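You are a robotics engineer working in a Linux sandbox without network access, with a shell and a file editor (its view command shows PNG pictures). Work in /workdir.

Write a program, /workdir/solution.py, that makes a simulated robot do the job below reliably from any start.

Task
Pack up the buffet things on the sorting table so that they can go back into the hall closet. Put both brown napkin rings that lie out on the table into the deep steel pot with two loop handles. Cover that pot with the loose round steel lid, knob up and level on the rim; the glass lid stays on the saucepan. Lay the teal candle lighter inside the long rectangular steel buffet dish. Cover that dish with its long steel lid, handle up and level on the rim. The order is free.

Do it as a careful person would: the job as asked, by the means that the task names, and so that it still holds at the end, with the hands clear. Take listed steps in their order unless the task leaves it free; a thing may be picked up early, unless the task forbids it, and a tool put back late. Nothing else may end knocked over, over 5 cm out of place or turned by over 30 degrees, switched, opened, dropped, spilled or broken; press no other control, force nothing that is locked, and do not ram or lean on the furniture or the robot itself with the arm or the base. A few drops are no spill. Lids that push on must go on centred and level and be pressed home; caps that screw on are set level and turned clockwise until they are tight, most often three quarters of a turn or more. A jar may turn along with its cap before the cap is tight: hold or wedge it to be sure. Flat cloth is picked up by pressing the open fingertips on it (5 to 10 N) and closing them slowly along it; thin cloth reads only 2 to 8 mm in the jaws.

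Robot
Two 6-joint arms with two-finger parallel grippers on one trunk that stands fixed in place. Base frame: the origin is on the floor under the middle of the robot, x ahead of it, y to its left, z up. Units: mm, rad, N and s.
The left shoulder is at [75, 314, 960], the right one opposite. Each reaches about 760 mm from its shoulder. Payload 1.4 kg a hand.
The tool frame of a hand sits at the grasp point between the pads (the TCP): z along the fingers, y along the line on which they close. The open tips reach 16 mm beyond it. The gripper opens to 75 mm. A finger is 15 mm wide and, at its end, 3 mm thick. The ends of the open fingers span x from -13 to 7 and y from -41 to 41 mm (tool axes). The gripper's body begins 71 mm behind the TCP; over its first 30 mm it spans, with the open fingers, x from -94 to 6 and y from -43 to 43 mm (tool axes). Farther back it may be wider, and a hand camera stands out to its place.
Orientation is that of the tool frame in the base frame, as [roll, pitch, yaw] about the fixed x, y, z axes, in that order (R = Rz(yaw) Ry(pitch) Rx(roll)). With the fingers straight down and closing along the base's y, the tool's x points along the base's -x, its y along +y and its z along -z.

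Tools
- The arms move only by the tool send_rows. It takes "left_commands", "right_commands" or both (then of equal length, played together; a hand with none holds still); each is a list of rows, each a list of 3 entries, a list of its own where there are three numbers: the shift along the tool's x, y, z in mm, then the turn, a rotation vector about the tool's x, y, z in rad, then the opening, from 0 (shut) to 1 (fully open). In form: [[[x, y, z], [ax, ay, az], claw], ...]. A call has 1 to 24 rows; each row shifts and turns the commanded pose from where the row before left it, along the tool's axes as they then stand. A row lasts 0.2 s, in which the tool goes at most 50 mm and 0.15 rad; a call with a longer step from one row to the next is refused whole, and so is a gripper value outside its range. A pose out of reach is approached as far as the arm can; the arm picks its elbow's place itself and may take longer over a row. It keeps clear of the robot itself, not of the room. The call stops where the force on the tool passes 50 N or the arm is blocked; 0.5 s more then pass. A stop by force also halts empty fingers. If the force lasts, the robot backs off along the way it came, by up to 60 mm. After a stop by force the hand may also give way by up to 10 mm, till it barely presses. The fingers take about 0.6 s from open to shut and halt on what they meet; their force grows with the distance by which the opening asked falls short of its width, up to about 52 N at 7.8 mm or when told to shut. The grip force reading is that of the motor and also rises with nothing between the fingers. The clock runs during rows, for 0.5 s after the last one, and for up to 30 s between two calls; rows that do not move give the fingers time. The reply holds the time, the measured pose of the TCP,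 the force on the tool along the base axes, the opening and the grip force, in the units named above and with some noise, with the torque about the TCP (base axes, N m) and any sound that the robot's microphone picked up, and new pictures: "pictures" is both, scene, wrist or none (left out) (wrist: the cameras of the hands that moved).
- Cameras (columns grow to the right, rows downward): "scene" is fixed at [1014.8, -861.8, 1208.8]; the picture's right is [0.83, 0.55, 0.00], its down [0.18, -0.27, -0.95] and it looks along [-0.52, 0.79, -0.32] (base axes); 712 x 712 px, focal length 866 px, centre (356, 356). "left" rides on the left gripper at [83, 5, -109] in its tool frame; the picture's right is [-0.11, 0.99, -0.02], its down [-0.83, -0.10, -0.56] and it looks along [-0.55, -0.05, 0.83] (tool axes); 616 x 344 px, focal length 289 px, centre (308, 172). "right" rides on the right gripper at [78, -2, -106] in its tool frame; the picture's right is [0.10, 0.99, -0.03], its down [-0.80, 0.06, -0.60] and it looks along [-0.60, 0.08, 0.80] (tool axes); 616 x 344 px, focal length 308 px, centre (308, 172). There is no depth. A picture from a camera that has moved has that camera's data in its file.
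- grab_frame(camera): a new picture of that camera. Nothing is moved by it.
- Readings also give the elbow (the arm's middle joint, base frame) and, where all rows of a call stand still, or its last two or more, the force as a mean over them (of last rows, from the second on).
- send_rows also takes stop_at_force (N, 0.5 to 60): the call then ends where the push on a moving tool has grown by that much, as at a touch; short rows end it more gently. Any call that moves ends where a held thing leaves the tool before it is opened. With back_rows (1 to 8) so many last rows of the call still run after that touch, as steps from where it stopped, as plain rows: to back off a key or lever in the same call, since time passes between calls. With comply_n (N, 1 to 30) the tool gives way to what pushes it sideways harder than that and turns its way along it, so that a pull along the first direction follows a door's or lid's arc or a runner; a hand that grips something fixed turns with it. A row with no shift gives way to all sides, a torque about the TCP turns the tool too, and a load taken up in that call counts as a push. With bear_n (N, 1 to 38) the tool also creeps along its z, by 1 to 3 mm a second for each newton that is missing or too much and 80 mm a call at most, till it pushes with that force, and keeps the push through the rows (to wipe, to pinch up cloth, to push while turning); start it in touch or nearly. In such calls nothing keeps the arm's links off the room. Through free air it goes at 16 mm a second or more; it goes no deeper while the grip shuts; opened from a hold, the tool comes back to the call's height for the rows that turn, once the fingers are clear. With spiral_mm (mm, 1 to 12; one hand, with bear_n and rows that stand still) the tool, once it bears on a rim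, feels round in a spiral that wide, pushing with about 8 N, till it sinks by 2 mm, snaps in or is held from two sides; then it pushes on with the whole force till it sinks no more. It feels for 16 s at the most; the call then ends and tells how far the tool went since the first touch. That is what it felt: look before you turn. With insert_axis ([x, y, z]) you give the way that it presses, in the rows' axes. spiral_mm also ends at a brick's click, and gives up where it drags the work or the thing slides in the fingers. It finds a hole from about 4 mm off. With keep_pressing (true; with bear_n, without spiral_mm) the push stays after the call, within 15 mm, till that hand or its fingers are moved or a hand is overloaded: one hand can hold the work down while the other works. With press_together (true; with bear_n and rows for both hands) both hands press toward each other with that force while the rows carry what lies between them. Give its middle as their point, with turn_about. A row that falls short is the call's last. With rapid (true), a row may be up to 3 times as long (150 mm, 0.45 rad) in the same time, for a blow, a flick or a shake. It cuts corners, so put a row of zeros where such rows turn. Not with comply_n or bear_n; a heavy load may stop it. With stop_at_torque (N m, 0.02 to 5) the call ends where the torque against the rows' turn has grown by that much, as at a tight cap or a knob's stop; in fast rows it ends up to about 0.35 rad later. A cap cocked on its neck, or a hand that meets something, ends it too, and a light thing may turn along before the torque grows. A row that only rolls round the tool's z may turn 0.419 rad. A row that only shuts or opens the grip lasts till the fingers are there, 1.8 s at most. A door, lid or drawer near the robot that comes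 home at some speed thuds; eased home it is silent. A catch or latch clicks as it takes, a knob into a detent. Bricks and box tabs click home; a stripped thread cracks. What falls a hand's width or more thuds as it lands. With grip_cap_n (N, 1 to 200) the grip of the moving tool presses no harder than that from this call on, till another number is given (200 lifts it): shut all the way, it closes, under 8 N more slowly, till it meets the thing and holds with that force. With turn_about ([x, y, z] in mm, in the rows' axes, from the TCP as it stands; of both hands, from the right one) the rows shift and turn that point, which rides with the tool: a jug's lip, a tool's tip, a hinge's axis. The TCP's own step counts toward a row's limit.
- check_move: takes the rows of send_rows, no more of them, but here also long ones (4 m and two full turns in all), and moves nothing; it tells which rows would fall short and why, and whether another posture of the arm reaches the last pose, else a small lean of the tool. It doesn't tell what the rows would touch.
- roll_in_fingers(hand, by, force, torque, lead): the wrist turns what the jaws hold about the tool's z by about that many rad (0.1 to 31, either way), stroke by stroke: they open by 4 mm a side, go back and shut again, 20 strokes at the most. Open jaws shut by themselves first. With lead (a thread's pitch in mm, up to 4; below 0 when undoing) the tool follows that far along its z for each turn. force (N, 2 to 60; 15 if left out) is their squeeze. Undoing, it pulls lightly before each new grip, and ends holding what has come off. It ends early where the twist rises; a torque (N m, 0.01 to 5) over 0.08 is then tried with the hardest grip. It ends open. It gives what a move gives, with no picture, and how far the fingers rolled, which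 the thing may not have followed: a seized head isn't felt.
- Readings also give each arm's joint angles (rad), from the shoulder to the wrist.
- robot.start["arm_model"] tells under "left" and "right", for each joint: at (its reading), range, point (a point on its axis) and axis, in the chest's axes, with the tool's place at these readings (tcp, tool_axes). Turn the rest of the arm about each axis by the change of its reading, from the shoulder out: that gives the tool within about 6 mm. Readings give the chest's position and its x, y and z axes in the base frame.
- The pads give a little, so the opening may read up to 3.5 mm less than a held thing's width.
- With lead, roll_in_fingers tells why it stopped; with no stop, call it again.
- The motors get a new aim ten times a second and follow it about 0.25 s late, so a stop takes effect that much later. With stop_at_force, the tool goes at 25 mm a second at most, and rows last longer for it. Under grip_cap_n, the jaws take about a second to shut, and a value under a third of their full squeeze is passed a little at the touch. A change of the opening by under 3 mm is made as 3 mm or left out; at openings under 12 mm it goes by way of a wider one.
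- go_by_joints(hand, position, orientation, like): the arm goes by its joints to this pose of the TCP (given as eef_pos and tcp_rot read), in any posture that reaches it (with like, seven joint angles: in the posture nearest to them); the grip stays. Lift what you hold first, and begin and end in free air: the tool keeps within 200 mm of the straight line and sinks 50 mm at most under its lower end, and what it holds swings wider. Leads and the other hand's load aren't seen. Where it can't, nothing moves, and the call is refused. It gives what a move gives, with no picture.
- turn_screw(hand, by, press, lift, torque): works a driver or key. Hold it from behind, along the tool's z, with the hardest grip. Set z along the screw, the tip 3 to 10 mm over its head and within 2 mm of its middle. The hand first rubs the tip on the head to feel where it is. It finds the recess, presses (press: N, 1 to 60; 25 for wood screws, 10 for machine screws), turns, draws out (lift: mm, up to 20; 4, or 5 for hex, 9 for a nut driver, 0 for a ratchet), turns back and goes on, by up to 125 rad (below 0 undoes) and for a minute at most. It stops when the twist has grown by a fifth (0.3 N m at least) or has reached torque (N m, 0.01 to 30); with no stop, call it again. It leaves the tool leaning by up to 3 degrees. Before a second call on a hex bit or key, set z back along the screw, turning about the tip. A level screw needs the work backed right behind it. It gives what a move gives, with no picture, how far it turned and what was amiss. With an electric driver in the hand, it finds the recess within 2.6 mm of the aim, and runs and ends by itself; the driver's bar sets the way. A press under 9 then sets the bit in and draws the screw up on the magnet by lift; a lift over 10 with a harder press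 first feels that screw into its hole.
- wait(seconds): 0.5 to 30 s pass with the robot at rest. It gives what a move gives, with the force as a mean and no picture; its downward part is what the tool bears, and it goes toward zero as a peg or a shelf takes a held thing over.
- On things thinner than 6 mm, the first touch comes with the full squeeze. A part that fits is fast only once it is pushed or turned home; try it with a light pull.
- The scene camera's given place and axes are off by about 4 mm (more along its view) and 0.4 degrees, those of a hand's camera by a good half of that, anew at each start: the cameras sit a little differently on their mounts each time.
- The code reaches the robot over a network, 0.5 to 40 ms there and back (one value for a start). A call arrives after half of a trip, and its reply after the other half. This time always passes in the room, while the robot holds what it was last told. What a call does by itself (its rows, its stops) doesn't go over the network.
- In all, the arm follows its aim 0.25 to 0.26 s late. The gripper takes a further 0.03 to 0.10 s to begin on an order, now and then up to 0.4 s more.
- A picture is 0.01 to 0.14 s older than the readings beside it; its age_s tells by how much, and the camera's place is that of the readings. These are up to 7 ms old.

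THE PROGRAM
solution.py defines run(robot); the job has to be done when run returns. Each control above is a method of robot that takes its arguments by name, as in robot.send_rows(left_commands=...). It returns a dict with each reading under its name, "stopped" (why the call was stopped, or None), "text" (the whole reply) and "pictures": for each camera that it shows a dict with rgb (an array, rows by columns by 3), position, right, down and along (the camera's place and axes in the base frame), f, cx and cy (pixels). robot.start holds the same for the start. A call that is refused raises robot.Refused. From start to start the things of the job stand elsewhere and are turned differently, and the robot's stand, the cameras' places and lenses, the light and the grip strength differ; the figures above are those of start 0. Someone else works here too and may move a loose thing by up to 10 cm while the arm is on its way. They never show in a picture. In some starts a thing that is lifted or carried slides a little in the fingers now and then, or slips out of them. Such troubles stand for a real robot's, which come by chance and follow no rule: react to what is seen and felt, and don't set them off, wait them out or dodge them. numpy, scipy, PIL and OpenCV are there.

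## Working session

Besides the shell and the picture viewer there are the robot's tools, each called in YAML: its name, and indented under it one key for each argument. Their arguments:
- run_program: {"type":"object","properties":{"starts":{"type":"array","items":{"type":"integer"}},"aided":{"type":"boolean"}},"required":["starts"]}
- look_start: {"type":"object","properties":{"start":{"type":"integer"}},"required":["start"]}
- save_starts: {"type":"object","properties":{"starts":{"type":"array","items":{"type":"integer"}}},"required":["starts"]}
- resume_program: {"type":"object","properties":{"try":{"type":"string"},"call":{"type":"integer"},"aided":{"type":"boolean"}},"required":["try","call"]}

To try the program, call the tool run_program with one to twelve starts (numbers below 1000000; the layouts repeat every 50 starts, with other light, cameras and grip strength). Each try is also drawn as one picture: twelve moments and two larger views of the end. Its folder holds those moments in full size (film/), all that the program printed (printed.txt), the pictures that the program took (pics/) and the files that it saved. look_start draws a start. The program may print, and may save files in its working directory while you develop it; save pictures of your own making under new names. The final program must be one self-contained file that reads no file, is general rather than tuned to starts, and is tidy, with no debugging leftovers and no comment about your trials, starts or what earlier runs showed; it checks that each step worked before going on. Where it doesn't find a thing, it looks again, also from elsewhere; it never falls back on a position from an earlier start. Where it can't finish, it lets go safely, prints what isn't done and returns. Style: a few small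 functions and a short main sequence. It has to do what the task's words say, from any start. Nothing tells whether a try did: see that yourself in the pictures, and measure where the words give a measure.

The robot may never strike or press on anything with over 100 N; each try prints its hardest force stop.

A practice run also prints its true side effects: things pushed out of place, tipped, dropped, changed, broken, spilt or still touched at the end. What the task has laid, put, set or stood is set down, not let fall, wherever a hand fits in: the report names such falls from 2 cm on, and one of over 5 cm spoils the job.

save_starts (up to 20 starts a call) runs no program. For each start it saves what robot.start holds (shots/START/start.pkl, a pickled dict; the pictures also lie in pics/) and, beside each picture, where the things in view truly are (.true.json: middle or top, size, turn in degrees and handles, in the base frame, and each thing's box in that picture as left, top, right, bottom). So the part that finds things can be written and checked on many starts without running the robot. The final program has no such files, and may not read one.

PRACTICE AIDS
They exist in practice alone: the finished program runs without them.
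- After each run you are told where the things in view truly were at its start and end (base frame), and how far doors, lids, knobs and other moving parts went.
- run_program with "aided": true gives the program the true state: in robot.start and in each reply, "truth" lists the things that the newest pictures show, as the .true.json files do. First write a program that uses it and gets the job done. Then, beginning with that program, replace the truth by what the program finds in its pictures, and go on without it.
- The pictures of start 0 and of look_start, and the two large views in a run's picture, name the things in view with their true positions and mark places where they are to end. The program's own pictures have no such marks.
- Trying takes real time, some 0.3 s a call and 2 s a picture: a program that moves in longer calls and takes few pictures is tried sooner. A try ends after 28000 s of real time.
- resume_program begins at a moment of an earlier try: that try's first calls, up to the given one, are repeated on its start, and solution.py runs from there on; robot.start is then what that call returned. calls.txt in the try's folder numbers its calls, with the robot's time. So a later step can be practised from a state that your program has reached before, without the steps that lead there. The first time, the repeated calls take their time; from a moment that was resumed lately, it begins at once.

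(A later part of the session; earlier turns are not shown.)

```bash
cd /workdir && cat src/p2.py
```

```text
# ---------------------------------------------------------------- matching shapes in a picture

class Picture:
    """A picture made ready for matching. Poses here are in the camera's frame."""
    DIRECTIONS = 12

    def __init__(self, camera, data, scale=1):
        self.camera, self.f = camera, scale * data["f"]
        self.centre = scale * np.array([data["cx"], data["cy"]])
        self.pose = np.eye(4)
        self.pose[:3] = np.column_stack([data[key] for key in ("right", "down", "along", "position")])
        rgb = cv2.resize(np.asarray(data["rgb"], np.float32), None, None, scale, scale, cv2.INTER_AREA)
        self.rgb = cv2.GaussianBlur(rgb, (0, 0), 0.8)
        self.size = np.array(self.rgb.shape[1::-1])
        self.tones = self.rgb @ np.float32([[0.33, 0.33, 0.33], [1.5, 0, -1.5], [2, -2, 0]]).T
        self.light = cv2.GaussianBlur(self.tones[..., 0], (0, 0), 3) + 20
        self.clear = np.pad(np.ones(self.size[::-1] - 6, np.uint8), 3)
        self.edges, self.colours = self.edge_maps(), self.colour_maps()
        self.half = Picture(camera, data, 0.5) if scale == 1 else None

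    def edge_maps(self):
        """Per direction, how surely an edge runs at a pixel: sharp, and spread for searching."""
        gx, gy = (cv2.Sobel(self.tones, -1, *d) / (8 * self.light[..., None]) for d in ((1, 0), (0, 1)))
        xx, xy, yy = ((a * b).sum(2) for a, b in ((gx, gx), (gx, gy), (gy, gy)))
        total = xx + yy + 1e-9
        strength = total / (total + 0.018 ** 2) * np.sqrt(total / cv2.dilate(total, np.ones((3, 3))))
        angles = np.arange(self.DIRECTIONS) * np.pi / self.DIRECTIONS
        sharp = [(strength * ((c * c * xx + 2 * c * s * xy + s * s * yy) / total) ** 4).astype(np.float32)
                 for c, s in zip(np.cos(angles), np.sin(angles))]
        return np.array(sharp), np.array([cv2.blur(cv2.dilate(m, np.ones((5, 5))), (5, 5)) for m in sharp])

    def colour_maps(self):
        """How much each pixel looks like steel, a ring or the lighter, judged against the table's wood."""
        log = np.log(self.rgb + 4)
        tint = np.dstack([log.mean(2), log[..., 0] - log[..., 2], log[..., 0] - log[..., 1]])
        warm = tint[(tint[..., 1] > 0.2) & (tint[..., 1] < 1.3)]
        warmth = warm[:, 0] + np.log(warm[:, 1])
        wood = np.median(warm[warmth >= np.quantile(warmth, 0.6)], 0) if len(warm) else 0
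        bright, yellow, red = np.moveaxis(tint - wood, 2, 0)
        return {"steel": np.interp(yellow, [-0.2, -0.06], [1, 0]) * (red > -0.5),
                "brown": np.interp(bright, [-0.6, -0.25], [1, 0]) * np.interp(red + 0.3 * yellow, [-0.1, 0.02], [0, 1]),
                "teal": np.interp(red, [-0.6, -0.35], [1, 0])}

    def pixels(self, points):
        return points[..., :2] / points[..., 2:].clip(1) * self.f + self.centre

    def cells(self, points):
        u = self.pixels(points).clip(0, self.size - 1).astype(int)
        return u[..., 1], u[..., 0]

    def cover(self, points):
        """Leaves out what lies behind a convex body."""
        if points[:, 2].min() > 20:
            outline = cv2.convexHull(self.pixels(points).astype(np.int32))
            cv2.fillConvexPoly(self.clear, outline, 0)
            cv2.polylines(self.clear, [outline], True, 0, 7)

    def outline(self, edges, pose):
        """Where edge points appear, and the normals of the outline there."""
        points = placed(pose, edges[:, :3])
        normals = unit(np.cross(points, turned(pose, edges[:, 3:6])))
        return points + normals * edges[:, 6:], normals

    def edge_fit(self, edges, poses, spread=0, hidden_weight=0.05):
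        """How well the picture's edges bear out each pose, from 0 to 1."""
        points, normals = self.outline(edges, poses)
        bins = np.rint(np.arctan2(normals[..., 1], normals[..., 0]) / np.pi * self.DIRECTIONS).astype(int)
        cells = self.cells(points)
        seen, found = self.clear[cells], self.edges[spread][(bins % self.DIRECTIONS, *cells)]
        return (found * seen).mean(-1) / (hidden_weight + (1 - hidden_weight) * seen.mean(-1))

    def colour_fit(self, shape, poses):
        """How well the picture's colours bear out each pose, from 0.25 to 1."""
        cells = self.cells(placed(poses, shape.face))
        seen = self.clear[cells]
        return 1 - 0.75 * ((1 - self.colours[shape.colour][cells]) * seen).sum(-1) / (seen.sum(-1) + 0.1)

    def trust(self, shape, pose):
        """How far an edge fit at this pose counts, going by the colour and by how much shows."""
        shown = self.clear[self.cells(placed(pose, shape.edges[:, :3]))].mean()
        return self.colour_fit(shape, pose) * (0.6 + 0.4 * shown)

    def edge_offsets(self, pixels, normals, reach):
        """How far along its normal the likeliest edge lies from each pixel, and whether there is one."""
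        steps = np.arange(-reach - 1, reach + 1.01, 0.25)
        at = (pixels[:, None] + normals[:, None] * steps[:, None] - 0.5).astype(np.float32)
        tones, light = (cv2.remap(m, at, None, cv2.INTER_LINEAR, borderMode=cv2.BORDER_REPLICATE)
                        for m in (self.tones, self.light))
        slope = norm(tones[:, 6:] - tones[:, :-6], axis=2) / light[:, 3:-3]
        inner, steps = slope[:, 1:-1], steps[4:-4]
        peaks = (inner >= slope[:, 2:]) & (inner > slope[:, :-2])
        worth = peaks * inner / (inner + 0.15) * np.exp(-(steps / reach) ** 2)
        return steps[worth.argmax(1)], worth.max(1) > 0.13

    def align(self, edges, expected, doubt, pose, reaches):
        """Draws a pose onto the picture's edges. Returns it with the information gained."""
        nudges, prior, information = rigid(*np.eye(6) * 1e-4), inv(doubt), np.zeros((6, 6))
        for reach in reaches:
            points, normals = self.outline(edges, pose)
            pixels, normals = self.pixels(points), unit(normals[:, :2])
            offsets, found = self.edge_offsets(pixels, normals, reach)
            weights = found * self.clear[self.cells(points)] / (1 + (3 * offsets / reach) ** 2) / 1.5
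            slopes = ((self.pixels(self.outline(edges, pose @ nudges)[0]) - pixels) * normals).sum(2) / 1e-4
            information = slopes * weights @ slopes.T
            pull = slopes * weights @ offsets - prior @ between(expected, pose)
            pose = pose @ rigid(*np.linalg.solve(information + prior, pull))
        return pose, information

    def candidates(self, shape, edges, poses, count):
        """Indices of the poses that fit best and differ from each other."""
        chunks = np.array_split(poses.astype(np.float32), len(poses) // 4000 + 1)
        scores = np.concatenate([self.edge_fit(edges.astype(np.float32), chunk, 1, 0.3) * self.colour_fit(shape, chunk)
                                 for chunk in chunks])
        order = np.argsort(-scores)[:60 * count]
        marks, chosen = np.sort(self.pixels(placed(poses[order], edges[:, :3])), axis=1), []
        while len(order) and len(chosen) < count:
            chosen.append(order[0])
            apart = norm(marks - marks[0], axis=2).mean(1) > 3
            order, marks = order[apart], marks[apart]
        return chosen

    def match(self, shape, edges, expected, doubt):
        """The best fit near an expected pose: edge fit, pose and information."""
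        slips = RNG.standard_normal((1500, 6)) * RNG.uniform(0, 1.6, (1500, 1))
        poses = expected @ rigid(*np.linalg.cholesky(doubt) @ slips.T)
        starts = [expected, *poses[self.candidates(shape, edges, poses, 3)]]
        fits = [self.align(edges, expected, doubt, start, (6, 4, 3, 2, 2)) for start in starts]
        return max(((self.edge_fit(edges, fit[0]), *fit) for fit in fits), key=lambda fit: fit[0])


# ---------------------------------------------------------------- what the robot believes

JOINT_ERROR = np.array([1, 1.5, 1.5, 2, 2, 3.5]) * DEG
JOINT_PLAY = np.array([0.2, 0.25, 0.3, 0.4, 0.4, 0.5]) * DEG
CAMERA_ERROR = np.array([3, 3, 6, 0.4 * DEG, 0.4 * DEG, 0.4 * DEG])
MATCH_ERROR = np.array([1, 1, 1, 0.5 * DEG, 0.5 * DEG, 0.3 * DEG])
LYING = np.array([20, 20, 0.5, 0.1 * DEG, 0.1 * DEG, 8 * DEG])
NUDGE = np.array([1.5, 1.5, 0, 0, 0, 0.5 * DEG])
SLIP = np.array([0.5, 0.5, 0.5, 0.5 * DEG, 0.5 * DEG, 0.3 * DEG])
SURE = 0.45     # the least edge fit of a thing that is there
LIKELY = 0.5    # the least score of a find
FAR = 40


@dataclass
class Find:
    """A thing that a picture seems to show."""
    score: float
    name: str
    picture: Picture
    seeming: np.ndarray     # its pose in the camera's frame
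    guess: np.ndarray       # a pose that gives its height and tilt
    spread: np.ndarray


class World:
    """A Kalman filter over the things' poses, the table's height and the robot's own errors."""

    def __init__(self):
        spreads = {"table": [12], "scene camera": CAMERA_ERROR}
        for hand in SIDE:
            spreads |= {hand: JOINT_ERROR, hand + " play": JOINT_PLAY, hand + " camera": 0.55 * CAMERA_ERROR}
        for name, shape in SHAPES.items():
            spreads |= {name: LYING, name + " size": [shape.size_doubt]}
        ends = np.cumsum([len(s) for s in spreads.values()])
        self.slot = {key: slice(end - len(s), end) for (key, s), end in zip(spreads.items(), ends)}
        self.state = np.zeros(ends[-1])
        self.doubt = np.diag(np.concatenate(list(spreads.values())) ** 2)
        self.things = {}    # name: (the table, hand or thing that carries it, pose on that)
        self.lost = set(SHAPES)
        self.joints, self.opening = {}, {}

    def read(self, reply):
        """Takes the arms' readings; the farther a joint has gone, the less is known of its play."""
        for hand in SIDE:
            turn = Rotation.from_euler("xyz", reply[hand + "_tcp_rot"]).as_rotvec()
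            joints = inverse(hand, rigid(*reply[hand + "_eef_pos"], *turn))[0]
            gone = norm(joints - self.joints.get(hand, joints))
            self.forget(hand + " play", JOINT_PLAY, keep=np.exp(-gone))
            self.joints[hand], self.opening[hand] = joints, reply[hand + "_opening"]

    def forget(self, key, spread, keep=0.0):
        slot = self.slot[key]
        self.state[slot] *= keep
        self.doubt[slot] *= keep
        self.doubt[:, slot] *= keep
        self.doubt[slot, slot] += (1 - keep ** 2) * np.diag(np.square(spread))

    def loosen(self, name, spread):
        self.doubt[self.slot[name], self.slot[name]] += np.diag(np.square(spread))

    def put(self, name, carrier, pose, spread):
        """From now on the thing is thought to be at about this pose and to go with its carrier."""
        TRACE("put", self, name, carrier, pose, spread)  #DEV
        self.things[name] = carrier, inv(self.pose(carrier)) @ pose
        self.forget(name, spread)
        self.lost.discard(name)

    def known(self, *carriers):
        """The things whose place is known; if carriers are given, those on them."""
        return [name for name, (carrier, _) in self.things.items()
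                if not {name, carrier} & self.lost and (carrier in carriers or not carriers)]

    def posture(self, hand, state=None):
        """The true joint angles of an arm."""
        state = self.state if state is None else state
        return self.joints[hand] + state[..., self.slot[hand]] + state[..., self.slot[hand + " play"]]

    def pose(self, key, state=None):
        """The true pose of the table, a hand's tool or a thing."""
        own = (self.state if state is None else state).T[self.slot[key]]
        if key == "table":
            return rigid(z=800 + own[0])
        if key in SIDE:
            return forward(key, self.posture(key, state))
        carrier, pose = self.things[key]
        return self.pose(carrier, state) @ pose @ rigid(*own)

    def camera(self, picture, state=None):
        hand, pose = picture.camera, picture.pose
        if hand in SIDE:
            pose = forward(hand, picture.joints + self.posture(hand, state) - self.joints[hand]) @ pose
        return pose @ rigid(*(self.state if state is None else state).T[self.slot[picture.camera + " camera"]])

    def predict(self, picture, name):
        """Where the thing's nominal shape should seem to be, the slopes of that, and its covariance."""
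        states = self.state + 1e-4 * np.eye(len(self.state) + 1, len(self.state))
        poses = inv(self.camera(picture, states)) @ self.pose(name, states)
        poses[:, :3, 3] /= 1 + states[:, self.slot[name + " size"]]
        slopes = between(poses[-1], poses[:-1]).T / 1e-4
        return poses[-1], slopes, slopes @ self.doubt @ slopes.T + np.diag((SHAPES[name].roughness * MATCH_ERROR) ** 2)

    def gap(self, points, but=()):
        """How far points lie from the known things, up to FAR."""
        gaps = np.full(points.shape[:-1], FAR, np.float32)
        x, y, z = np.moveaxis(points, -1, 0).astype(np.float32, order="C")
        for name in set(self.known()) - set(but):
            pose, shape = self.pose(name), SHAPES[name]
            outline = placed(pose, np.vstack([shape.foot, shape.edges[:, :3]])).astype(np.float32)
            low, high = outline.min(0) - FAR, outline.max(0) + FAR
            near = np.nonzero((x > low[0]) & (x < high[0]) & (y > low[1]) & (y < high[1]) & (z < high[2]))
            gaps[near] = np.minimum(gaps[near], shape.distance(placed(inv(pose), points[near])))
        return gaps

    def has_room(self, name):
        """Whether a thing lies clear of the others."""
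        foot = placed(self.pose(name), np.vstack([SHAPES[name].foot * share + [0, 0, 6] for share in (0.3, 0.8)]))
        for other in set(self.known()) - {name, *self.known(name)}:
            local = placed(inv(self.pose(other)), foot)
            inside = SHAPES[other].distance(local, filled=CONTAINER.get(name) != other) < 0
            if (inside & (local[:, 2] < 12)).any():
                return False
        return True

    def picture(self, camera, data):
        """A picture with the hands left out; a hand camera's pose is kept in the tool's frame."""
        picture = Picture(camera, data)
        if camera in SIDE:
            picture.joints = self.joints[camera]
            picture.pose = inv(forward(camera, picture.joints)) @ picture.pose
        for hand in SIDE:
            for part in hand_parts(self.opening[hand]):
                for version in (picture, picture.half):
                    version.cover(placed(inv(self.camera(picture)) @ self.pose(hand), part))
        return picture

    def unhidden(self, picture, name):
        """The thing's edge points that no thing hides."""
        shape, pose, camera = SHAPES[name], self.pose(name), self.camera(picture)
        points = placed(camera, picture.outline(shape.edges, inv(camera) @ pose)[0])
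        samples = points[:, None] + unit(camera[:3, 3] - points)[:, None] * np.arange(4, 260, 4)[:, None]
        own = shape.distance(placed(inv(pose), samples)).min(1) + 2.5 * (shape.edges[:, 6] > 0)
        return shape.edges[np.minimum(self.gap(samples, but=[name]).min(1), own) > 0]

    def observe(self, picture, name, learn=True):
        """Looks for a thing where it should be: how well it fits, and its pose. None if out of sight."""
        shape, edges = SHAPES[name], self.unhidden(picture, name)
        expected, slopes, doubt = self.predict(picture, name)
        if picture.clear[picture.cells(placed(expected, edges[:, :3]))].sum() < max(0.2 * len(shape.edges), 15):
            return None, None
        fit, pose, information = (picture.half if expected[2, 3] < 200 else picture).match(shape, edges, expected, doubt)
        step = between(expected, pose)
        if shape.colour == "teal":
            fit *= min(1, 2 * picture.colour_fit(shape, pose))
        TRACE("observe", self, picture, name, edges, expected, pose, fit, step @ inv(doubt) @ step, learn)  #DEV
        fit *= step @ inv(doubt) @ step < 30
        if learn and fit >= SURE:
            gain = self.doubt @ slopes.T @ inv(doubt)
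            self.state += gain @ step
            self.doubt -= gain @ (doubt - inv(inv(doubt) + information)) @ gain.T
        return fit, pose

    def found_pose(self, find):
        camera, guess = self.camera(find.picture), self.pose("table") @ find.guess
        ray = turned(camera, find.seeming[:3, 3])
        place = camera[:3, 3] + ray * (guess[2, 3] - camera[2, 3]) / ray[2]
        return rigid(*place, rz=heading(camera @ find.seeming @ inv(guess))) @ rigid(*-guess[:3, 3]) @ guess

    def accept(self, find):
        """Puts a thing where a find shows it, and tells whether there is room for it."""
        self.put(find.name, "table", self.found_pose(find), find.spread)
        return self.has_room(find.name)

    def discover(self, picture, name, guesses, spread, count):
        """The best finds of a thing among guessed poses on the table."""
        shape, table = SHAPES[name], self.pose("table")
        pixels = picture.pixels(placed(inv(self.camera(picture)) @ table, guesses[:, :3, 3]))
        guesses = guesses[((pixels > 0) & (pixels < picture.size)).all(1)]
        states = RNG.multivariate_normal(self.state, self.doubt, 200, method="eigh")
        views = inv(self.camera(picture, states)) @ self.pose("table", states)
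        seeming = views[np.arange(len(guesses)) % 200] @ guesses
        coarse = picture.half if shape.colour == "steel" else picture
        trial, finds, spins = copy.deepcopy(self), [], rigid(rz=np.arange(0, 360, 6) * DEG)
        for i in coarse.candidates(shape, shape.edges[::2], seeming, count) if len(guesses) else []:
            find = Find(1, name, picture, seeming[i], guesses[i], spread)
            for _ in range(2):
                trial.accept(find)
                fit, pose = trial.observe(picture, name, learn=False)
                if not fit or fit < 0.3:
                    break
                find.score = fit * picture.trust(shape, pose)
                find.seeming = pose @ spins[picture.edge_fit(shape.edges, pose @ spins, 0, 0.3).argmax()]
            else:
                finds += [find] if trial.accept(find) else []
        return finds

    def has_moved(self, picture, name, score):
        """If the thing shows better somewhere near than it scores in its place, it is put there."""
        spread = np.array([[45], [45], [0], [0], [0], [0.15]])
        guesses = inv(self.pose("table")) @ self.pose(name) @ rigid(*RNG.uniform(-2.5, 2.5, (6, 8000)) * spread)
        best = max(self.discover(picture, name, guesses, LYING, 3), key=lambda find: find.score, default=None)
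        if not best or best.score < max(LIKELY, score + 0.07):
            return False
        old, new = (placed(pose, SHAPES[name].edges[:, :3]) for pose in (self.pose(name), self.found_pose(best)))
        TRACE("better", picture.camera, name, round(score, 2), round(best.score, 2), norm(old[:, None] - new, axis=2).min(1).max())  #DEV
        return norm(old[:, None] - new, axis=2).min(1).max() > 15 and self.accept(best)
```

```bash
cd /workdir && cat src/p3.py
```

```text
# ---------------------------------------------------------------- planning

def leaning(sideways, forwards):
    """A tool that points down, but for these leans in degrees."""
    return rigid(rx=sideways * DEG) @ rigid(ry=np.pi - forwards * DEG)


@dataclass
class Handling:
    """How a thing is put away. Grips and seats turn choices from -1 to 1 into poses."""
    width: float        # between the pads
    weight: float       # in N, roughly
    grips: callable     # the tool on the thing
    seats: callable     # the thing on its container


BY_THE_WALL = Handling(
    6, 0,
    lambda u: (rigid(rz=np.pi * u[0]) @ rigid(6 * u[2], 21 * np.sign(u[1]), 18)
               @ leaning(6 * u[3], 20 + 22 * u[4]) @ rigid(2, 0, -8)),
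    lambda u: (rigid(48 * u[1], 48 * u[2], 3 + 9 * np.hypot(u[3], u[4]) + 6 * u[5].clip(0), rz=np.pi * u[0])
               @ rigid(rx=0.38 * u[3], ry=0.38 * u[4])))
HANDLING = {
    "ring 1": BY_THE_WALL,
    "ring 2": BY_THE_WALL,
    "lighter": Handling(
        22, 0.5,
        lambda u: (rigid(np.where(u[1] < 0.5, -24, 72) + 6 * u[2], 3 * (u[1] >= 0.5), 10, rz=np.pi * (u[0] > 0))
                   @ leaning(20 * u[3], 15 + 27 * u[4]) @ rigid(0, 0, -9)),
        lambda u: rigid(np.where(u[0] > 0, 63, -63) + 12 * u[2], 35 * u[1], 3, rz=np.pi * (u[0] > 0) + 0.2 * u[3])),
    "dish lid": Handling(
        10, 3.8,
        lambda u: rigid(4 * u[2], 0, 70, rz=np.pi * (u[0] > 0)) @ leaning(20 * u[3], 15 + 27 * u[4]) @ rigid(6, 0, -2),
        lambda u: rigid(z=65, rz=np.pi * (u[0] > 0))),
    "pot lid": Handling(
        33, 2,
        lambda u: rigid(z=45, rz=np.pi * u[0]) @ leaning(4 * u[3], 20 + 22 * u[4]) @ rigid(5, 0, -3),
        lambda u: rigid(z=122, rz=np.pi * u[0])),
}
SLACK = 32      # how much wider than a thing the fingers open
REST = np.array([0, -0.2, 1.6, 1.4, 0, 0])
WATCHING = np.array([0, -0.3, 1.7, 1.12, 0, 0])
LINE_OF_SIGHT = np.linspace([20, 0, -27], [82, 0, -108], 12)


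def search(cost, count, size):
    """The choices that cost least, and that cost: the best of random ones are bred."""
    tries = RNG.uniform(-1, 1, (4 * size, count))
    for spread in (0.3, 0.2, 0.12, 0.07, 0.04, 0.02, 0):
        costs = cost(tries.T)
        best = tries[np.argsort(costs)[:size // 12]]
        tries = np.vstack([best, RNG.normal(best.repeat(11, 0), spread).clip(-1, 1)])
    return best[0], costs.min()


class Planner:
    """Weighs poses by reach and clearance. The way from the robot to each thing is taken as free."""

    def __init__(self, world):
        self.world, self.unknown = world, np.ones((200, 200), np.uint8)
        self.note_free(grid([-300, 380], [-700, 700], 0))

    @staticmethod
    def cells(points):
        return (points[..., :2] / 10 + 100).clip(0, 199).astype(np.int32)

    def note_free(self, points):
        way = np.vstack([points, grid(0, [-600, 600], 0)])
        cv2.fillConvexPoly(self.unknown, cv2.convexHull(self.cells(way)), 0)
        self.astray = 10 * cv2.distanceTransform(self.unknown, cv2.DIST_L2, 5)

    def crowding(self, points, but=()):
        """The cost of sets of points for coming near the things, the table and unknown ground."""
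        height = points[..., 2] - self.world.pose("table")[2, 3]
        column, row = np.moveaxis(self.cells(points), -1, 0)
        from_unknown = np.maximum(35 - self.astray[row, column] / 4, height - 230).clip(8)
        gaps = (self.world.gap(points, but), height + 10, from_unknown)
        return sum(np.exp((10 - gap.min(-1).clip(-20)) / 4) for gap in gaps)

    def strain(self, hand, poses, opening, but=()):
        """The cost of tool poses for lack of reach and of room."""
        spare = inverse(hand, poses)[1]
        return ((12 - spare).clip(0) / 5) ** 2 + self.crowding(placed(poses, np.vstack(hand_parts(opening))), but)

    def cramping(self, name, seats):
        """The cost of seats inside a container; a ring keeps away from the other, or leaves it room."""
        world, cost = self.world, 0
        if "ring" in name:
            others = [other for other in world.known("pot") if other != name]
            avoided, wanted = (others[0], 62) if others else ("pot", 44)
            cost = ((wanted - norm(seats[:, :2, 3] - world.pose(avoided)[:2, 3], axis=1)).clip(0) / 4) ** 2
        return cost + 0.5 * self.crowding(placed(rigid(z=20) @ seats, SHAPES[name].foot), [name])

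    def transfer(self, hand, name):
        """The best grip (unless the thing is held already) and seat."""
        world, handling, held = self.world, HANDLING[name], name in self.world.known(hand)
        thing, container, tool = (world.pose(key) for key in (name, CONTAINER[name], hand))

        def grips(u):
            return inv(thing) @ tool if held else handling.grips(u[6:])

        def cost(u):
            seats = container @ handling.seats(u)
            total = 0.3 * (u[[3, 4, 5, 8, 9, 10]] ** 2).sum(0) + (0 if "lid" in name else self.cramping(name, seats))
            for height, weight in ((0, 1), (30, 0.5)):
                total += weight * self.strain(hand, rigid(z=height) @ seats @ grips(u), handling.width + 8, [name])
                if not held:
                    tools = rigid(z=height) @ thing @ grips(u)
                    total += weight * self.strain(hand, tools, handling.width + SLACK, [name] * (name == "lighter"))
                    total += weight * self.crowding(placed(tools, LINE_OF_SIGHT), [name])
            return total

        u, least = search(cost, 11, 360 if held else 1200)
        TRACE("transfer", name, round(least, 1))  #DEV
        return grips(u), handling.seats(u)

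    def route(self, hand, goal, opening):
        """Postures along a clear way to a posture, by two points in between."""
        world, start, load = self.world, self.world.posture(hand), self.world.known(hand)
        body = hand_parts(opening) + [placed(inv(world.pose(hand)) @ world.pose(name), SHAPES[name].foot) for name in load]
        body = np.vstack(body).astype(np.float32)

        def ways(u):
            corners, lack = [np.tile(start, (u.shape[1], 1))], 0
            for share, (along, x, y, z, lean) in ((0.2, u[:5]), (0.8, u[5:])):
                pose = forward(hand, start + (goal - start) * (share + 0.35 * along[:, None]).clip(0, 1))
                detour = rigid(170 * x * abs(x), 80 * y * abs(y), 170 * z * abs(z))
                joints, spare = inverse(hand, detour @ pose @ rigid(ry=0.3 * lean * abs(lean)))
                corners, lack = corners + [joints], lack + ((6 - spare).clip(0) / 3) ** 2 + 0.1 * lean ** 2
            return np.concatenate([np.linspace(a, b, 9)[1:] for a, b in zip(corners, corners[1:] + [goal])]), lack

        def cost(u):
            joints, lack = ways(u)
            points = placed(forward(hand, np.insert(joints, 0, start, 0)).astype(np.float32), body)
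            steps = norm(np.diff(points[:, :, ::30], axis=0), axis=3).mean(2)
            return lack + (steps * 0.002 + (0.3 + steps / 25) * self.crowding(points[1:], load)).sum(0)

        u, least = search(cost, 10, 120)
        TRACE("route", hand, round(least, 1))  #DEV
        return ways(u[:, None])[0][:, 0]

    def viewpoint(self, picture, points):
        """A posture, high over the things, from which the picture's camera sees the points well."""
        hand, world = picture.camera, self.world

        def postures(u):
            return [0, 0.4, 1.2, 0.9, 0, 0] + u.T * [0.9, 0.8, 0.8, 0.55, 0.6, 1.8]

        def cost(u):
            poses = forward(hand, postures(u))
            eyes = poses @ picture.pose
            rays = eyes[:, None, :3, 3] - points
            samples = points[:, None] + unit(rays)[:, :, None] * np.arange(40, 170, 7)[:, None]
            seen = inner[picture.cells(placed(inv(eyes), points))] * (world.gap(samples).min(2) > 0)
            middle, too_low = rays.mean(1), (world.pose("table")[2, 3] + 200 - poses[:, 2, 3]).clip(0)
            return (self.strain(hand, rigid(z=-30) @ poses, OPEN) + too_low - 10 * seen.mean(1) - 3 * unit(middle)[:, 2]
                    + ((norm(middle, axis=1) - 300) / 150) ** 2 + 0.2 * ((postures(u) - REST) ** 2).sum(1))

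        inner = cv2.erode(picture.clear, np.ones((25, 25)))
        return postures(search(cost, 6, 120)[0])


# ---------------------------------------------------------------- acting

class Mishap(Exception):
    """A step didn't go as planned."""


class Moved(Mishap):
    """A thing was seen in a new place."""


class Worker:
    """Moves the hands and takes pictures, and keeps the world's state in step with them."""
    FRICTION = np.array([0.22, 0.55, 0.35, 0.28, 0.35, 0.32]) * DEG

    def __init__(self, robot):
        self.robot, self.world = robot, World()
        self.world.read(robot.start)
        self.planner = Planner(self.world)
        self.aim, self.claw = dict(self.world.joints), dict.fromkeys(SIDE, OPEN)
        self.lead, self.lift = dict.fromkeys(SIDE, 0), dict.fromkeys(SIDE, 0)
        self.open_views = {hand: self.world.picture(hand, robot.start["pictures"][hand]) for hand in SIDE}
        self.taken_from = None

    def send(self, hand, aims):
        """Commands these joint angles, a row for each; raises at a stop or if the load is gone."""
        poses = forward(hand, np.array([self.aim[hand], *aims]))
        rows = [[row[:3], row[3:], self.claw[hand] / OPEN] for row in between(poses[:-1], poses[1:]).tolist()]
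        for first in range(0, len(rows), 24):
            reply = self.robot.send_rows(**{hand + "_commands": rows[first:first + 24]})
            self.world.read(reply)
            self.aim[hand] = aims[first:first + 24][-1]
            if reply["stopped"]:
                self.aim[hand], self.lead[hand], self.lift[hand] = self.world.joints[hand], 0, 0
            TRACE("sent", self, hand, reply, first + 24 >= len(rows))  #DEV
            for name in self.world.known(hand):
                if self.world.opening[hand] < 2 or "left the tool" in (reply["stopped"] or ""):
                    self.world.lost.add(name)
                    raise Mishap(f"the {name} is not between the fingers")
            if reply["stopped"]:
                raise Mishap(reply["stopped"])

    def follow(self, hand, way, stride):
        """Goes through true postures by stride mm a row; the aim makes up for friction and load."""
        way = np.array([self.world.posture(hand), *way])
        steps = between(forward(hand, way[:-1]), forward(hand, way[1:]))
        gone = np.r_[0, np.maximum(norm(steps[:, :3], axis=1), 320 * norm(steps[:, 3:], axis=1)).cumsum()]
        paces = np.r_[0, 0.3, 0.6, np.ones(int(gone[-1] / stride)), 0.5, 0.2].cumsum()
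        way = np.array([np.interp(paces / paces[-1] * gone[-1], gone, angles) for angles in way.T]).T
        weight = sum(HANDLING[name].weight for name in self.world.known(hand))
        aims, friction = [self.aim[hand]], self.FRICTION * (1 + 0.12 * weight)
        for step, posture in zip(np.diff(way, axis=0), way[1:]):
            lead = (self.lead[hand] + (2 * step).clip(-0.007, 0.007)).clip(-friction, friction)
            lift = (self.lift[hand] + weight * sag(hand, posture)) / 2
            aims.append(feasible(aims[-1] + step + lead - self.lead[hand] + lift - self.lift[hand]))
            self.lead[hand], self.lift[hand] = lead, lift
        self.send(hand, aims[1:])
        TRACE("  miss", np.round(self.world.pose(hand)[:3, 3] - forward(hand, way[-1])[:3, 3], 1), np.round((self.world.posture(hand) - way[-1]) / DEG, 1), "of %.0f" % gone[-1])  #DEV

    def travel(self, hand, goal, stride=36, short_by=0):
        """Goes round what is in the way to a true posture, or to short_by mm before it."""
        if norm(goal - self.world.posture(hand)) > 0.03:
            way = self.planner.route(hand, goal, self.claw[hand] or self.world.opening[hand])
            places = forward(hand, way)[:, :3, 3]
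            to_go = np.maximum.accumulate(norm(places - places[-1], axis=1)[::-1])[::-1]
            if to_go[0] >= short_by:
                self.follow(hand, way[to_go >= short_by], stride)

    def reach(self, hand, pose, within=np.inf, stride=9):
        """Goes straight to a true pose nearby, and again if the soft joints end too far off."""
        for _ in range(3):
            self.follow(hand, [inverse(hand, pose)[0]], stride)
            if norm((self.world.pose(hand) - pose)[:3, 3] * [1, 1, 0.5]) < within:
                break

    def rise(self, hand, height):
        self.reach(hand, rigid(z=height) @ self.world.pose(hand), within=8)

    def relax(self, hand):
        """Stops bearing or pressing, so that a load comes to rest on what is under it."""
        self.lead[hand] = self.lift[hand] = 0
        self.send(hand, np.linspace(self.aim[hand], feasible(self.world.joints[hand]), 5)[1:])

    def set_claw(self, hand, opening):
        self.claw[hand] = opening
        self.send(hand, [self.aim[hand]] * 3)

    def picture(self, camera):
        return self.world.picture(camera, self.robot.grab_frame(camera=camera)["pictures"][camera])

    def look(self, cameras, *needed):
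        """Measures the needed things and checks their neighbours; raises if one has moved or is gone."""
        world, seen, missing = self.world, set(), set()
        lying = [name for name in world.known("table") if norm((world.pose(name) - world.pose(needed[0]))[:2, 3]) < 280]
        TRACE("before", self, cameras, needed)  #DEV
        for name in needed:
            world.loosen(name, NUDGE if name in lying else SLIP)
        for picture in [self.picture(camera) for camera in cameras]:
            for name in dict.fromkeys([*needed, *lying]):
                fit, pose = world.observe(picture, name, learn=name in needed)
                if fit is None:
                    continue
                if name in lying and fit < 0.72 and world.has_moved(picture, name, fit * picture.trust(SHAPES[name], pose)):
                    world.observe(picture, name)
                    raise Moved(f"the {name} has moved")
                if fit >= SURE:
                    seen.add(name)
                elif picture.camera in SIDE:
                    missing.add(name)
        TRACE("look", self, {name: name in seen for name in needed})  #DEV
        for name in missing.intersection(needed) - seen - set(world.known(*SIDE)):
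            raise Mishap(f"the {name} is not where it was")
        return seen
```

```bash
cd /workdir && cat src/p4.py; cat dev/build.sh; cat dev/logger.py
```

```text
# ---------------------------------------------------------------- the job

OTHER = {"left": "right", "right": "left"}
JOB = ("ring 1", "ring 2", "lighter", "dish lid", "pot lid")
ATTEMPTS = 7
HANDLED = np.array([2, 2, 2, 2 * DEG, 2 * DEG, 2 * DEG])


def nearest_hand(world, *names):
    return "left" if sum(world.pose(name)[1, 3] for name in names) > 0 else "right"


def view(worker, name, points):
    """Brings the nearer hand's camera over points on a thing, and returns that hand."""
    hand = nearest_hand(worker.world, name)
    worker.travel(OTHER[hand], REST)
    worker.travel(hand, worker.planner.viewpoint(worker.open_views[hand], placed(worker.world.pose(name), points)))
    return hand


def confirm(worker, name):
    """Has a close look at a thing; it counts as lost unless it shows."""
    world, points = worker.world, SHAPES[name].edges[::7, :3]
    for _ in range(3):
        hand = view(worker, name, np.vstack([points, points * [-1, -1, 1]]))
        try:
            if name in worker.look([hand], name):
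                worker.look(["scene"], name)
                worker.planner.note_free(placed(world.pose(name), SHAPES[name].foot))
                return
        except Moved:
            continue
        except Mishap:
            break
    world.lost.add(name)


def guesses(hand, count=50000):
    """Random poses on the table within a hand's reach."""
    out, angle = np.sqrt(RNG.uniform(290 ** 2, 740 ** 2, count)), RNG.uniform(-0.8, 0.8, count)
    return rigid(*ROOT[hand][:2], rz=angle) @ rigid(out, rz=RNG.uniform(-np.pi, np.pi, count))


def survey(worker):
    """Sweeps the table with all cameras for the lost things, and confirms the best finds."""
    world = worker.world
    shots = [(worker.picture("scene"), hand) for hand in SIDE]
    for name in {CONTAINER.get(name) for name in world.lost} & set(world.known()):
        hand = view(worker, name, SHAPES[name].face * [0.6, 0.6, 0.2])
        shots.append((worker.picture(hand), hand))
        worker.travel(hand, REST)
    for hand, side in SIDE.items():
        for swing in np.array([-0.35, -0.05, 0.25, 0.55]) + RNG.uniform(-0.1, 0.1):
            worker.travel(hand, REST + [side * swing, 0, 0, RNG.uniform(-0.15, 0.05), 0, 0])
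            shots.append((worker.picture(hand), hand))
        worker.travel(hand, REST)
    finds = [find for picture, hand in shots for name in sorted(world.lost)
             for find in world.discover(picture, name, guesses(hand), LYING, 5) if find.score > SURE]
    tried = {name: [] for name in world.lost}
    for find in sorted(finds, key=lambda find: -find.score):
        if find.name in world.lost and len(tried[find.name]) < 4:
            room, place = world.accept(find), world.pose(find.name)[:3, 3]
            if room and all(norm(place - other) > 25 for other in tried[find.name]):
                TRACE("find", find.name, find.picture.camera, round(find.score, 2), place)  #DEV
                tried[find.name].append(place)
                confirm(worker, find.name)
            else:
                world.lost.add(find.name)


def locate(worker, name):
    if name not in worker.world.lost:
        confirm(worker, name)
    if name in worker.world.lost:
        survey(worker)
    if name in worker.world.lost:
        raise Mishap(f"the {name} can't be found")


def is_in_place(world, name, tilt):
    """Whether a thing lies inside its container, or a lid centred on the rim within this tilt."""
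    container = SHAPES[CONTAINER[name]]
    pose, rim = inv(world.pose(CONTAINER[name])) @ world.pose(name), container.edges[0, 2]
    TRACE("placed", name, np.round(pose[:3, 3], 1), "tilt %.1f yaw %.1f" % (np.arccos(min(1, pose[2, 2])) / DEG, heading(pose) / DEG))  #DEV
    if "lid" not in name:
        points = placed(pose, SHAPES[name].edges[:, :3])
        return points[:, 2].max() < rim - 10 and container.distance(points, filled=True).max() < 0
    askew = name == "dish lid" and abs(pose[1, 0]) > 2 * DEG
    return norm(pose[:2, 3]) < 4.5 and abs(pose[2, 3] - rim) < 6 and pose[2, 2] > np.cos(tilt) and not askew


def pick(worker, hand, name):
    """Comes down on a thing, with a look at each stage, grips it and lifts it."""
    world, (grip, _) = worker.world, worker.planner.transfer(hand, name)

    def above(height):
        return rigid(z=height) @ world.pose(name) @ grip

    x, y, _ = world.pose(CONTAINER[name])[:3, 3] - ROOT[OTHER[hand]]
    worker.travel(OTHER[hand], WATCHING + [np.arctan2(y, x), 0, 0, 0, 0, 0])
    worker.claw[hand] = HANDLING[name].width + SLACK
    worker.travel(hand, inverse(hand, above(30))[0], short_by=60)
    worker.look([hand, OTHER[hand], "scene"], name)
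    worker.travel(hand, inverse(hand, above(30))[0], stride=18)
    worker.look([hand, "scene"], name)
    worker.reach(hand, above(22), within=3)
    worker.reach(hand, above(0), within=2.5)
    worker.look([hand, "scene"], name)
    worker.taken_from = world.pose(name)
    world.put(name, hand, world.pose(name), HANDLED * (1 if "lid" in name else 3))
    worker.set_claw(hand, 0)
    worker.rise(hand, 35)
    worker.look([hand, OTHER[hand], "scene"], CONTAINER[name], name)


def centre_pot_lid(worker, hand, above):
    """Dips one side of the lid's skirt into the pot, slides it up to the wall and levels the lid."""
    rim = rigid(*worker.world.pose("pot")[:3, 3], rz=worker.world.posture(hand)[0]) @ rigid(0, 80, 122)

    def tipped(aside, height, tilt):
        return rim @ rigid(0, aside, height, rx=-tilt * DEG) @ inv(rim) @ above(-4)

    worker.reach(hand, tipped(-4, 12, 6), within=3)
    worker.reach(hand, tipped(-4, -2, 6))
    worker.reach(hand, tipped(3, -3, 6), stride=3)
    worker.reach(hand, tipped(4, -3, 0), stride=5)


def let_go(worker, hand, name, carrier, pose):
    worker.relax(hand)
    worker.world.put(name, carrier, pose, HANDLED * (1 if "lid" in name else [5, 5, 1, 1, 1, 4]))
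    worker.set_claw(hand, worker.world.opening[hand] + (SLACK if "lid" in name else 14))


def put_down(worker, hand, name):
    """Carries the held thing over its container, looks at both and sets it down."""
    world, container, cameras = worker.world, CONTAINER[name], [hand, OTHER[hand], "scene"]

    def above(height):
        return rigid(z=height) @ world.pose(container) @ seat @ inv(world.pose(name)) @ world.pose(hand)

    _, seat = worker.planner.transfer(hand, name)
    depth = SHAPES[container].edges[0, 2] - seat[2, 3]
    worker.travel(hand, inverse(hand, above(22))[0], stride=25, short_by=max(depth, 30))
    worker.look(cameras, container, name)
    _, seat = worker.planner.transfer(hand, name)
    worker.travel(hand, inverse(hand, above(22))[0], stride=12)
    if "lid" in name:
        worker.look(cameras, container, name)
    if name == "pot lid":
        centre_pot_lid(worker, hand, above)
    else:
        worker.reach(hand, above(12), within=2.5 if "lid" in name else 6)
        worker.reach(hand, above(-2))
    let_go(worker, hand, name, container, world.pose(container) @ rigid(*seat[:3, 3].clip(None, [99, 99, 3 if depth > 9 else 999]), rz=heading(seat)))


def withdraw(worker, hand):
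    """Sets a held thing back where it was taken from, and takes the hand clear."""
    world = worker.world
    for name in world.known(hand):
        tool = worker.taken_from @ inv(world.pose(name)) @ world.pose(hand)
        worker.travel(hand, inverse(hand, rigid(z=25) @ tool)[0], stride=20)
        worker.reach(hand, rigid(z=-2) @ tool, within=4)
        let_go(worker, hand, name, "table", worker.taken_from)
    if world.pose(hand)[2, 3] < world.pose("table")[2, 3] + 190:
        worker.rise(hand, 35)
    worker.travel(hand, REST)
    worker.set_claw(hand, OPEN)


def clear_hands(worker):
    for hand in SIDE:
        for _ in range(3):
            try:
                if worker.claw[hand] < OPEN:
                    withdraw(worker, hand)
                worker.travel(hand, REST)
                break
            except (Mishap, worker.robot.Refused) as trouble:
                print(f"Drawing back: {trouble}")


def put_away(worker, name):
    """Gets a thing into or onto its container and checks it there; tells whether that worked."""
    world, container, placings = worker.world, CONTAINER[name], 0
    for _ in range(ATTEMPTS):
        try:
            if name not in world.known(*SIDE):
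                if name not in world.known(container):
                    locate(worker, container)
                locate(worker, name)
                if is_in_place(world, name, tilt=(1.5 if placings < 3 else 4) * DEG):
                    world.put(name, container, world.pose(name), HANDLED)
                    return True
                pick(worker, nearest_hand(world, name, container), name)
            put_down(worker, world.things[name][0], name)
            placings += 1
        except Moved as news:
            print(f"{name}: {news}")
            if name in world.known(*SIDE):
                continue
        except (Mishap, worker.robot.Refused) as trouble:
            print(f"{name}: {trouble}")
        clear_hands(worker)
    return False


def run(robot):
    worker = Worker(robot)
    for hand in SIDE:
        worker.follow(hand, [inverse(hand, rigid(-30, 0, 120) @ worker.world.pose(hand))[0], REST], 36)
    for _ in range(3):
        if worker.world.lost:
            survey(worker)
    undone = [name for name in JOB if not put_away(worker, name)]
    clear_hands(worker)
    print("Not done: " + ", ".join(undone) if undone else "All packed.")
cd /workdir; cat src/p1.py src/p2.py src/p3.py src/p4.py dev/logger.py > solution.py; python -c "import ast;ast.parse(open('solution.py').read())"

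# ---- development logger
import pickle, time, traceback
np.set_printoptions(precision=2, suppress=True, linewidth=200)
LOG, EVENTS, DATA, LAST, STORY = [], [], [], {}, []
NM = {'cooking pot': 'pot', 'pot lid': 'pot lid', 'buffet dish': 'dish', 'buffet dish lid': 'dish lid', 'candle lighter': 'lighter', 'napkin ring': 'ring'}
def true_poses(r):
    T = {}
    for t in r.get('truth') or []:
        n = NM.get(t['name'])
        if n and 'centre' in t:
            P = rigid(*t['centre'][:2], t['centre'][2] - t['size'][2] / 2, rz=t['yaw'] * DEG)
            T.setdefault(n, []).append((P @ rigid(-63.3, 13) if n == 'lighter' else P, t['tilt']))
    return T
def true_error(world, name):
    c = LAST.get('T', {}).get(name[:4] if name[:4] == 'ring' else name)
    if not c or name not in world.things: return ''
    P = world.pose(name); T, tilt = min(c, key=lambda t: norm(t[0][:3, 3] - P[:3, 3]))
    return ' true-est %s yaw %.1f tilt %s/%.1f' % (np.round(T[:3, 3] - P[:3, 3], 1), ((heading(T) - heading(P)) / DEG + 90) % 180 - 90, tilt, np.arccos(min(P[2, 2], 1)) / DEG)
def true_off(world, name):
    c = LAST.get('T', {}).get(name[:4] if name[:4] == 'ring' else name)
    return min(norm(t[0][:2, 3] - world.pose(name)[:2, 3]) + (t[1] % 180 > 45) * (t[1] < 135) * 20 for t in c) if c else -1
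def say(*a):
    LAST.setdefault('f', open('trace.txt', 'w') if 'f' not in LAST else None)
    print('[%d %.0fs]' % (len(LOG) - 1, LAST.get('time', 0)), *a, file=LAST['f'], flush=True)
def TRACE(kind, *a):
    if kind == 'observe':
        world, pic, name, edges, expected, pose, lk, su, learn = a
        if world is not LAST.setdefault('world', world if learn else None):
            if learn: LAST['world'] = world
            else: return
        pts = pic.outline(edges, pose)[0]
        EVENTS.append((len(LOG) - 1, pic.camera, name, pic.pixels(pts)[pic.clear[pic.cells(pts)] > 0], lk, su))
        DATA.append(dict(call=len(LOG) - 1, name=name, edges=edges, expected=expected, pose=pose, doubt=world.predict(pic, name)[2], clear=cv2.imencode('.png', pic.clear)[1], off=true_off(world, name), carrier=world.things[name][0], camera=world.camera(pic)))
        say('   see' if learn else '   chk', pic.camera, name, 'like %.2f surprise %.1f' % (lk, su), 'step', np.round(between(expected, pose) * [1, 1, 1, 57, 57, 57], 1))
    elif kind == 'sent':
        w, hand, r, last = a
        say('sent', hand, r[hand + '_eef_pos'], 'lag', np.round(forward(hand, w.aim[hand])[:3, 3] - r[hand + '_eef_pos'], 1) if last else '', np.round((w.aim[hand] - w.world.joints[hand]) / DEG, 1) if last else '',
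            'F', r[hand + '_contact_force'], 'open', r[hand + '_opening'], r['stopped'] or '')
    elif kind == 'look':
        w, verdicts = a
        for n, v in verdicts.items(): say('LOOK', n, v, true_error(w.world, n))
    elif kind == 'before':
        w, cameras, needed = a; LAST['world'] = w.world
        STORY.append(('look', len(LOG), cameras, needed, copy.deepcopy(vars(w.world))))
    elif kind == 'put':
        world, name, carrier, pose, spread = a
        if world is LAST.get('world'):
            STORY.append(('put', len(LOG), name, carrier, inv(world.pose(carrier)) @ pose, spread, name in world.things and np.allclose(pose, world.pose(name))))
    else:
        say(kind, *a)
_print = print
def print(*a, **k):
    if 'file' in k: return _print(*a, **k)
    LAST['prints'] = LAST.get('prints', 0) + 1
    if LAST['prints'] == 25: raise RuntimeError('too much trouble')
    _print('[%d]' % (len(LOG) - 1), *a); say('PRINT', *a)
class Recorder:
    def __init__(self, robot):
        self.robot, self.start, self.Refused = robot, robot.start, robot.Refused
        self.keep('start', {}, robot.start)
    def keep(self, name, kw, r):
        c = dict(r); c['pictures'] = {k: {f: x for f, x in v.items() if f != 'rgb'} for k, v in (r.get('pictures') or {}).items()}
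        LOG.append((name, kw, c)); LAST['time'] = r.get('time', LAST.get('time'))
        for n, v in true_poses(r).items():
            T = LAST.setdefault('T', {})
            if n == 'ring' and len(v) == 1 and len(T.get(n, [])) == 2:
                v = v + [max(T[n], key=lambda t: norm(t[0][:3, 3] - v[0][0][:3, 3]))]
            T[n] = v
        return r
    def __getattr__(self, name):
        return lambda **kw: self.keep(name, kw, getattr(self.robot, name)(**kw))
job = run
def run(robot):
    try: job(Recorder(robot))
    except Exception: print(traceback.format_exc()[-600:])
    finally: pickle.dump((LOG, EVENTS), open('log.pkl', 'wb')); pickle.dump(DATA, open('data.pkl', 'wb')); pickle.dump(STORY, open('story.pkl', 'wb')); print('cpu %.0f' % time.process_time())
```

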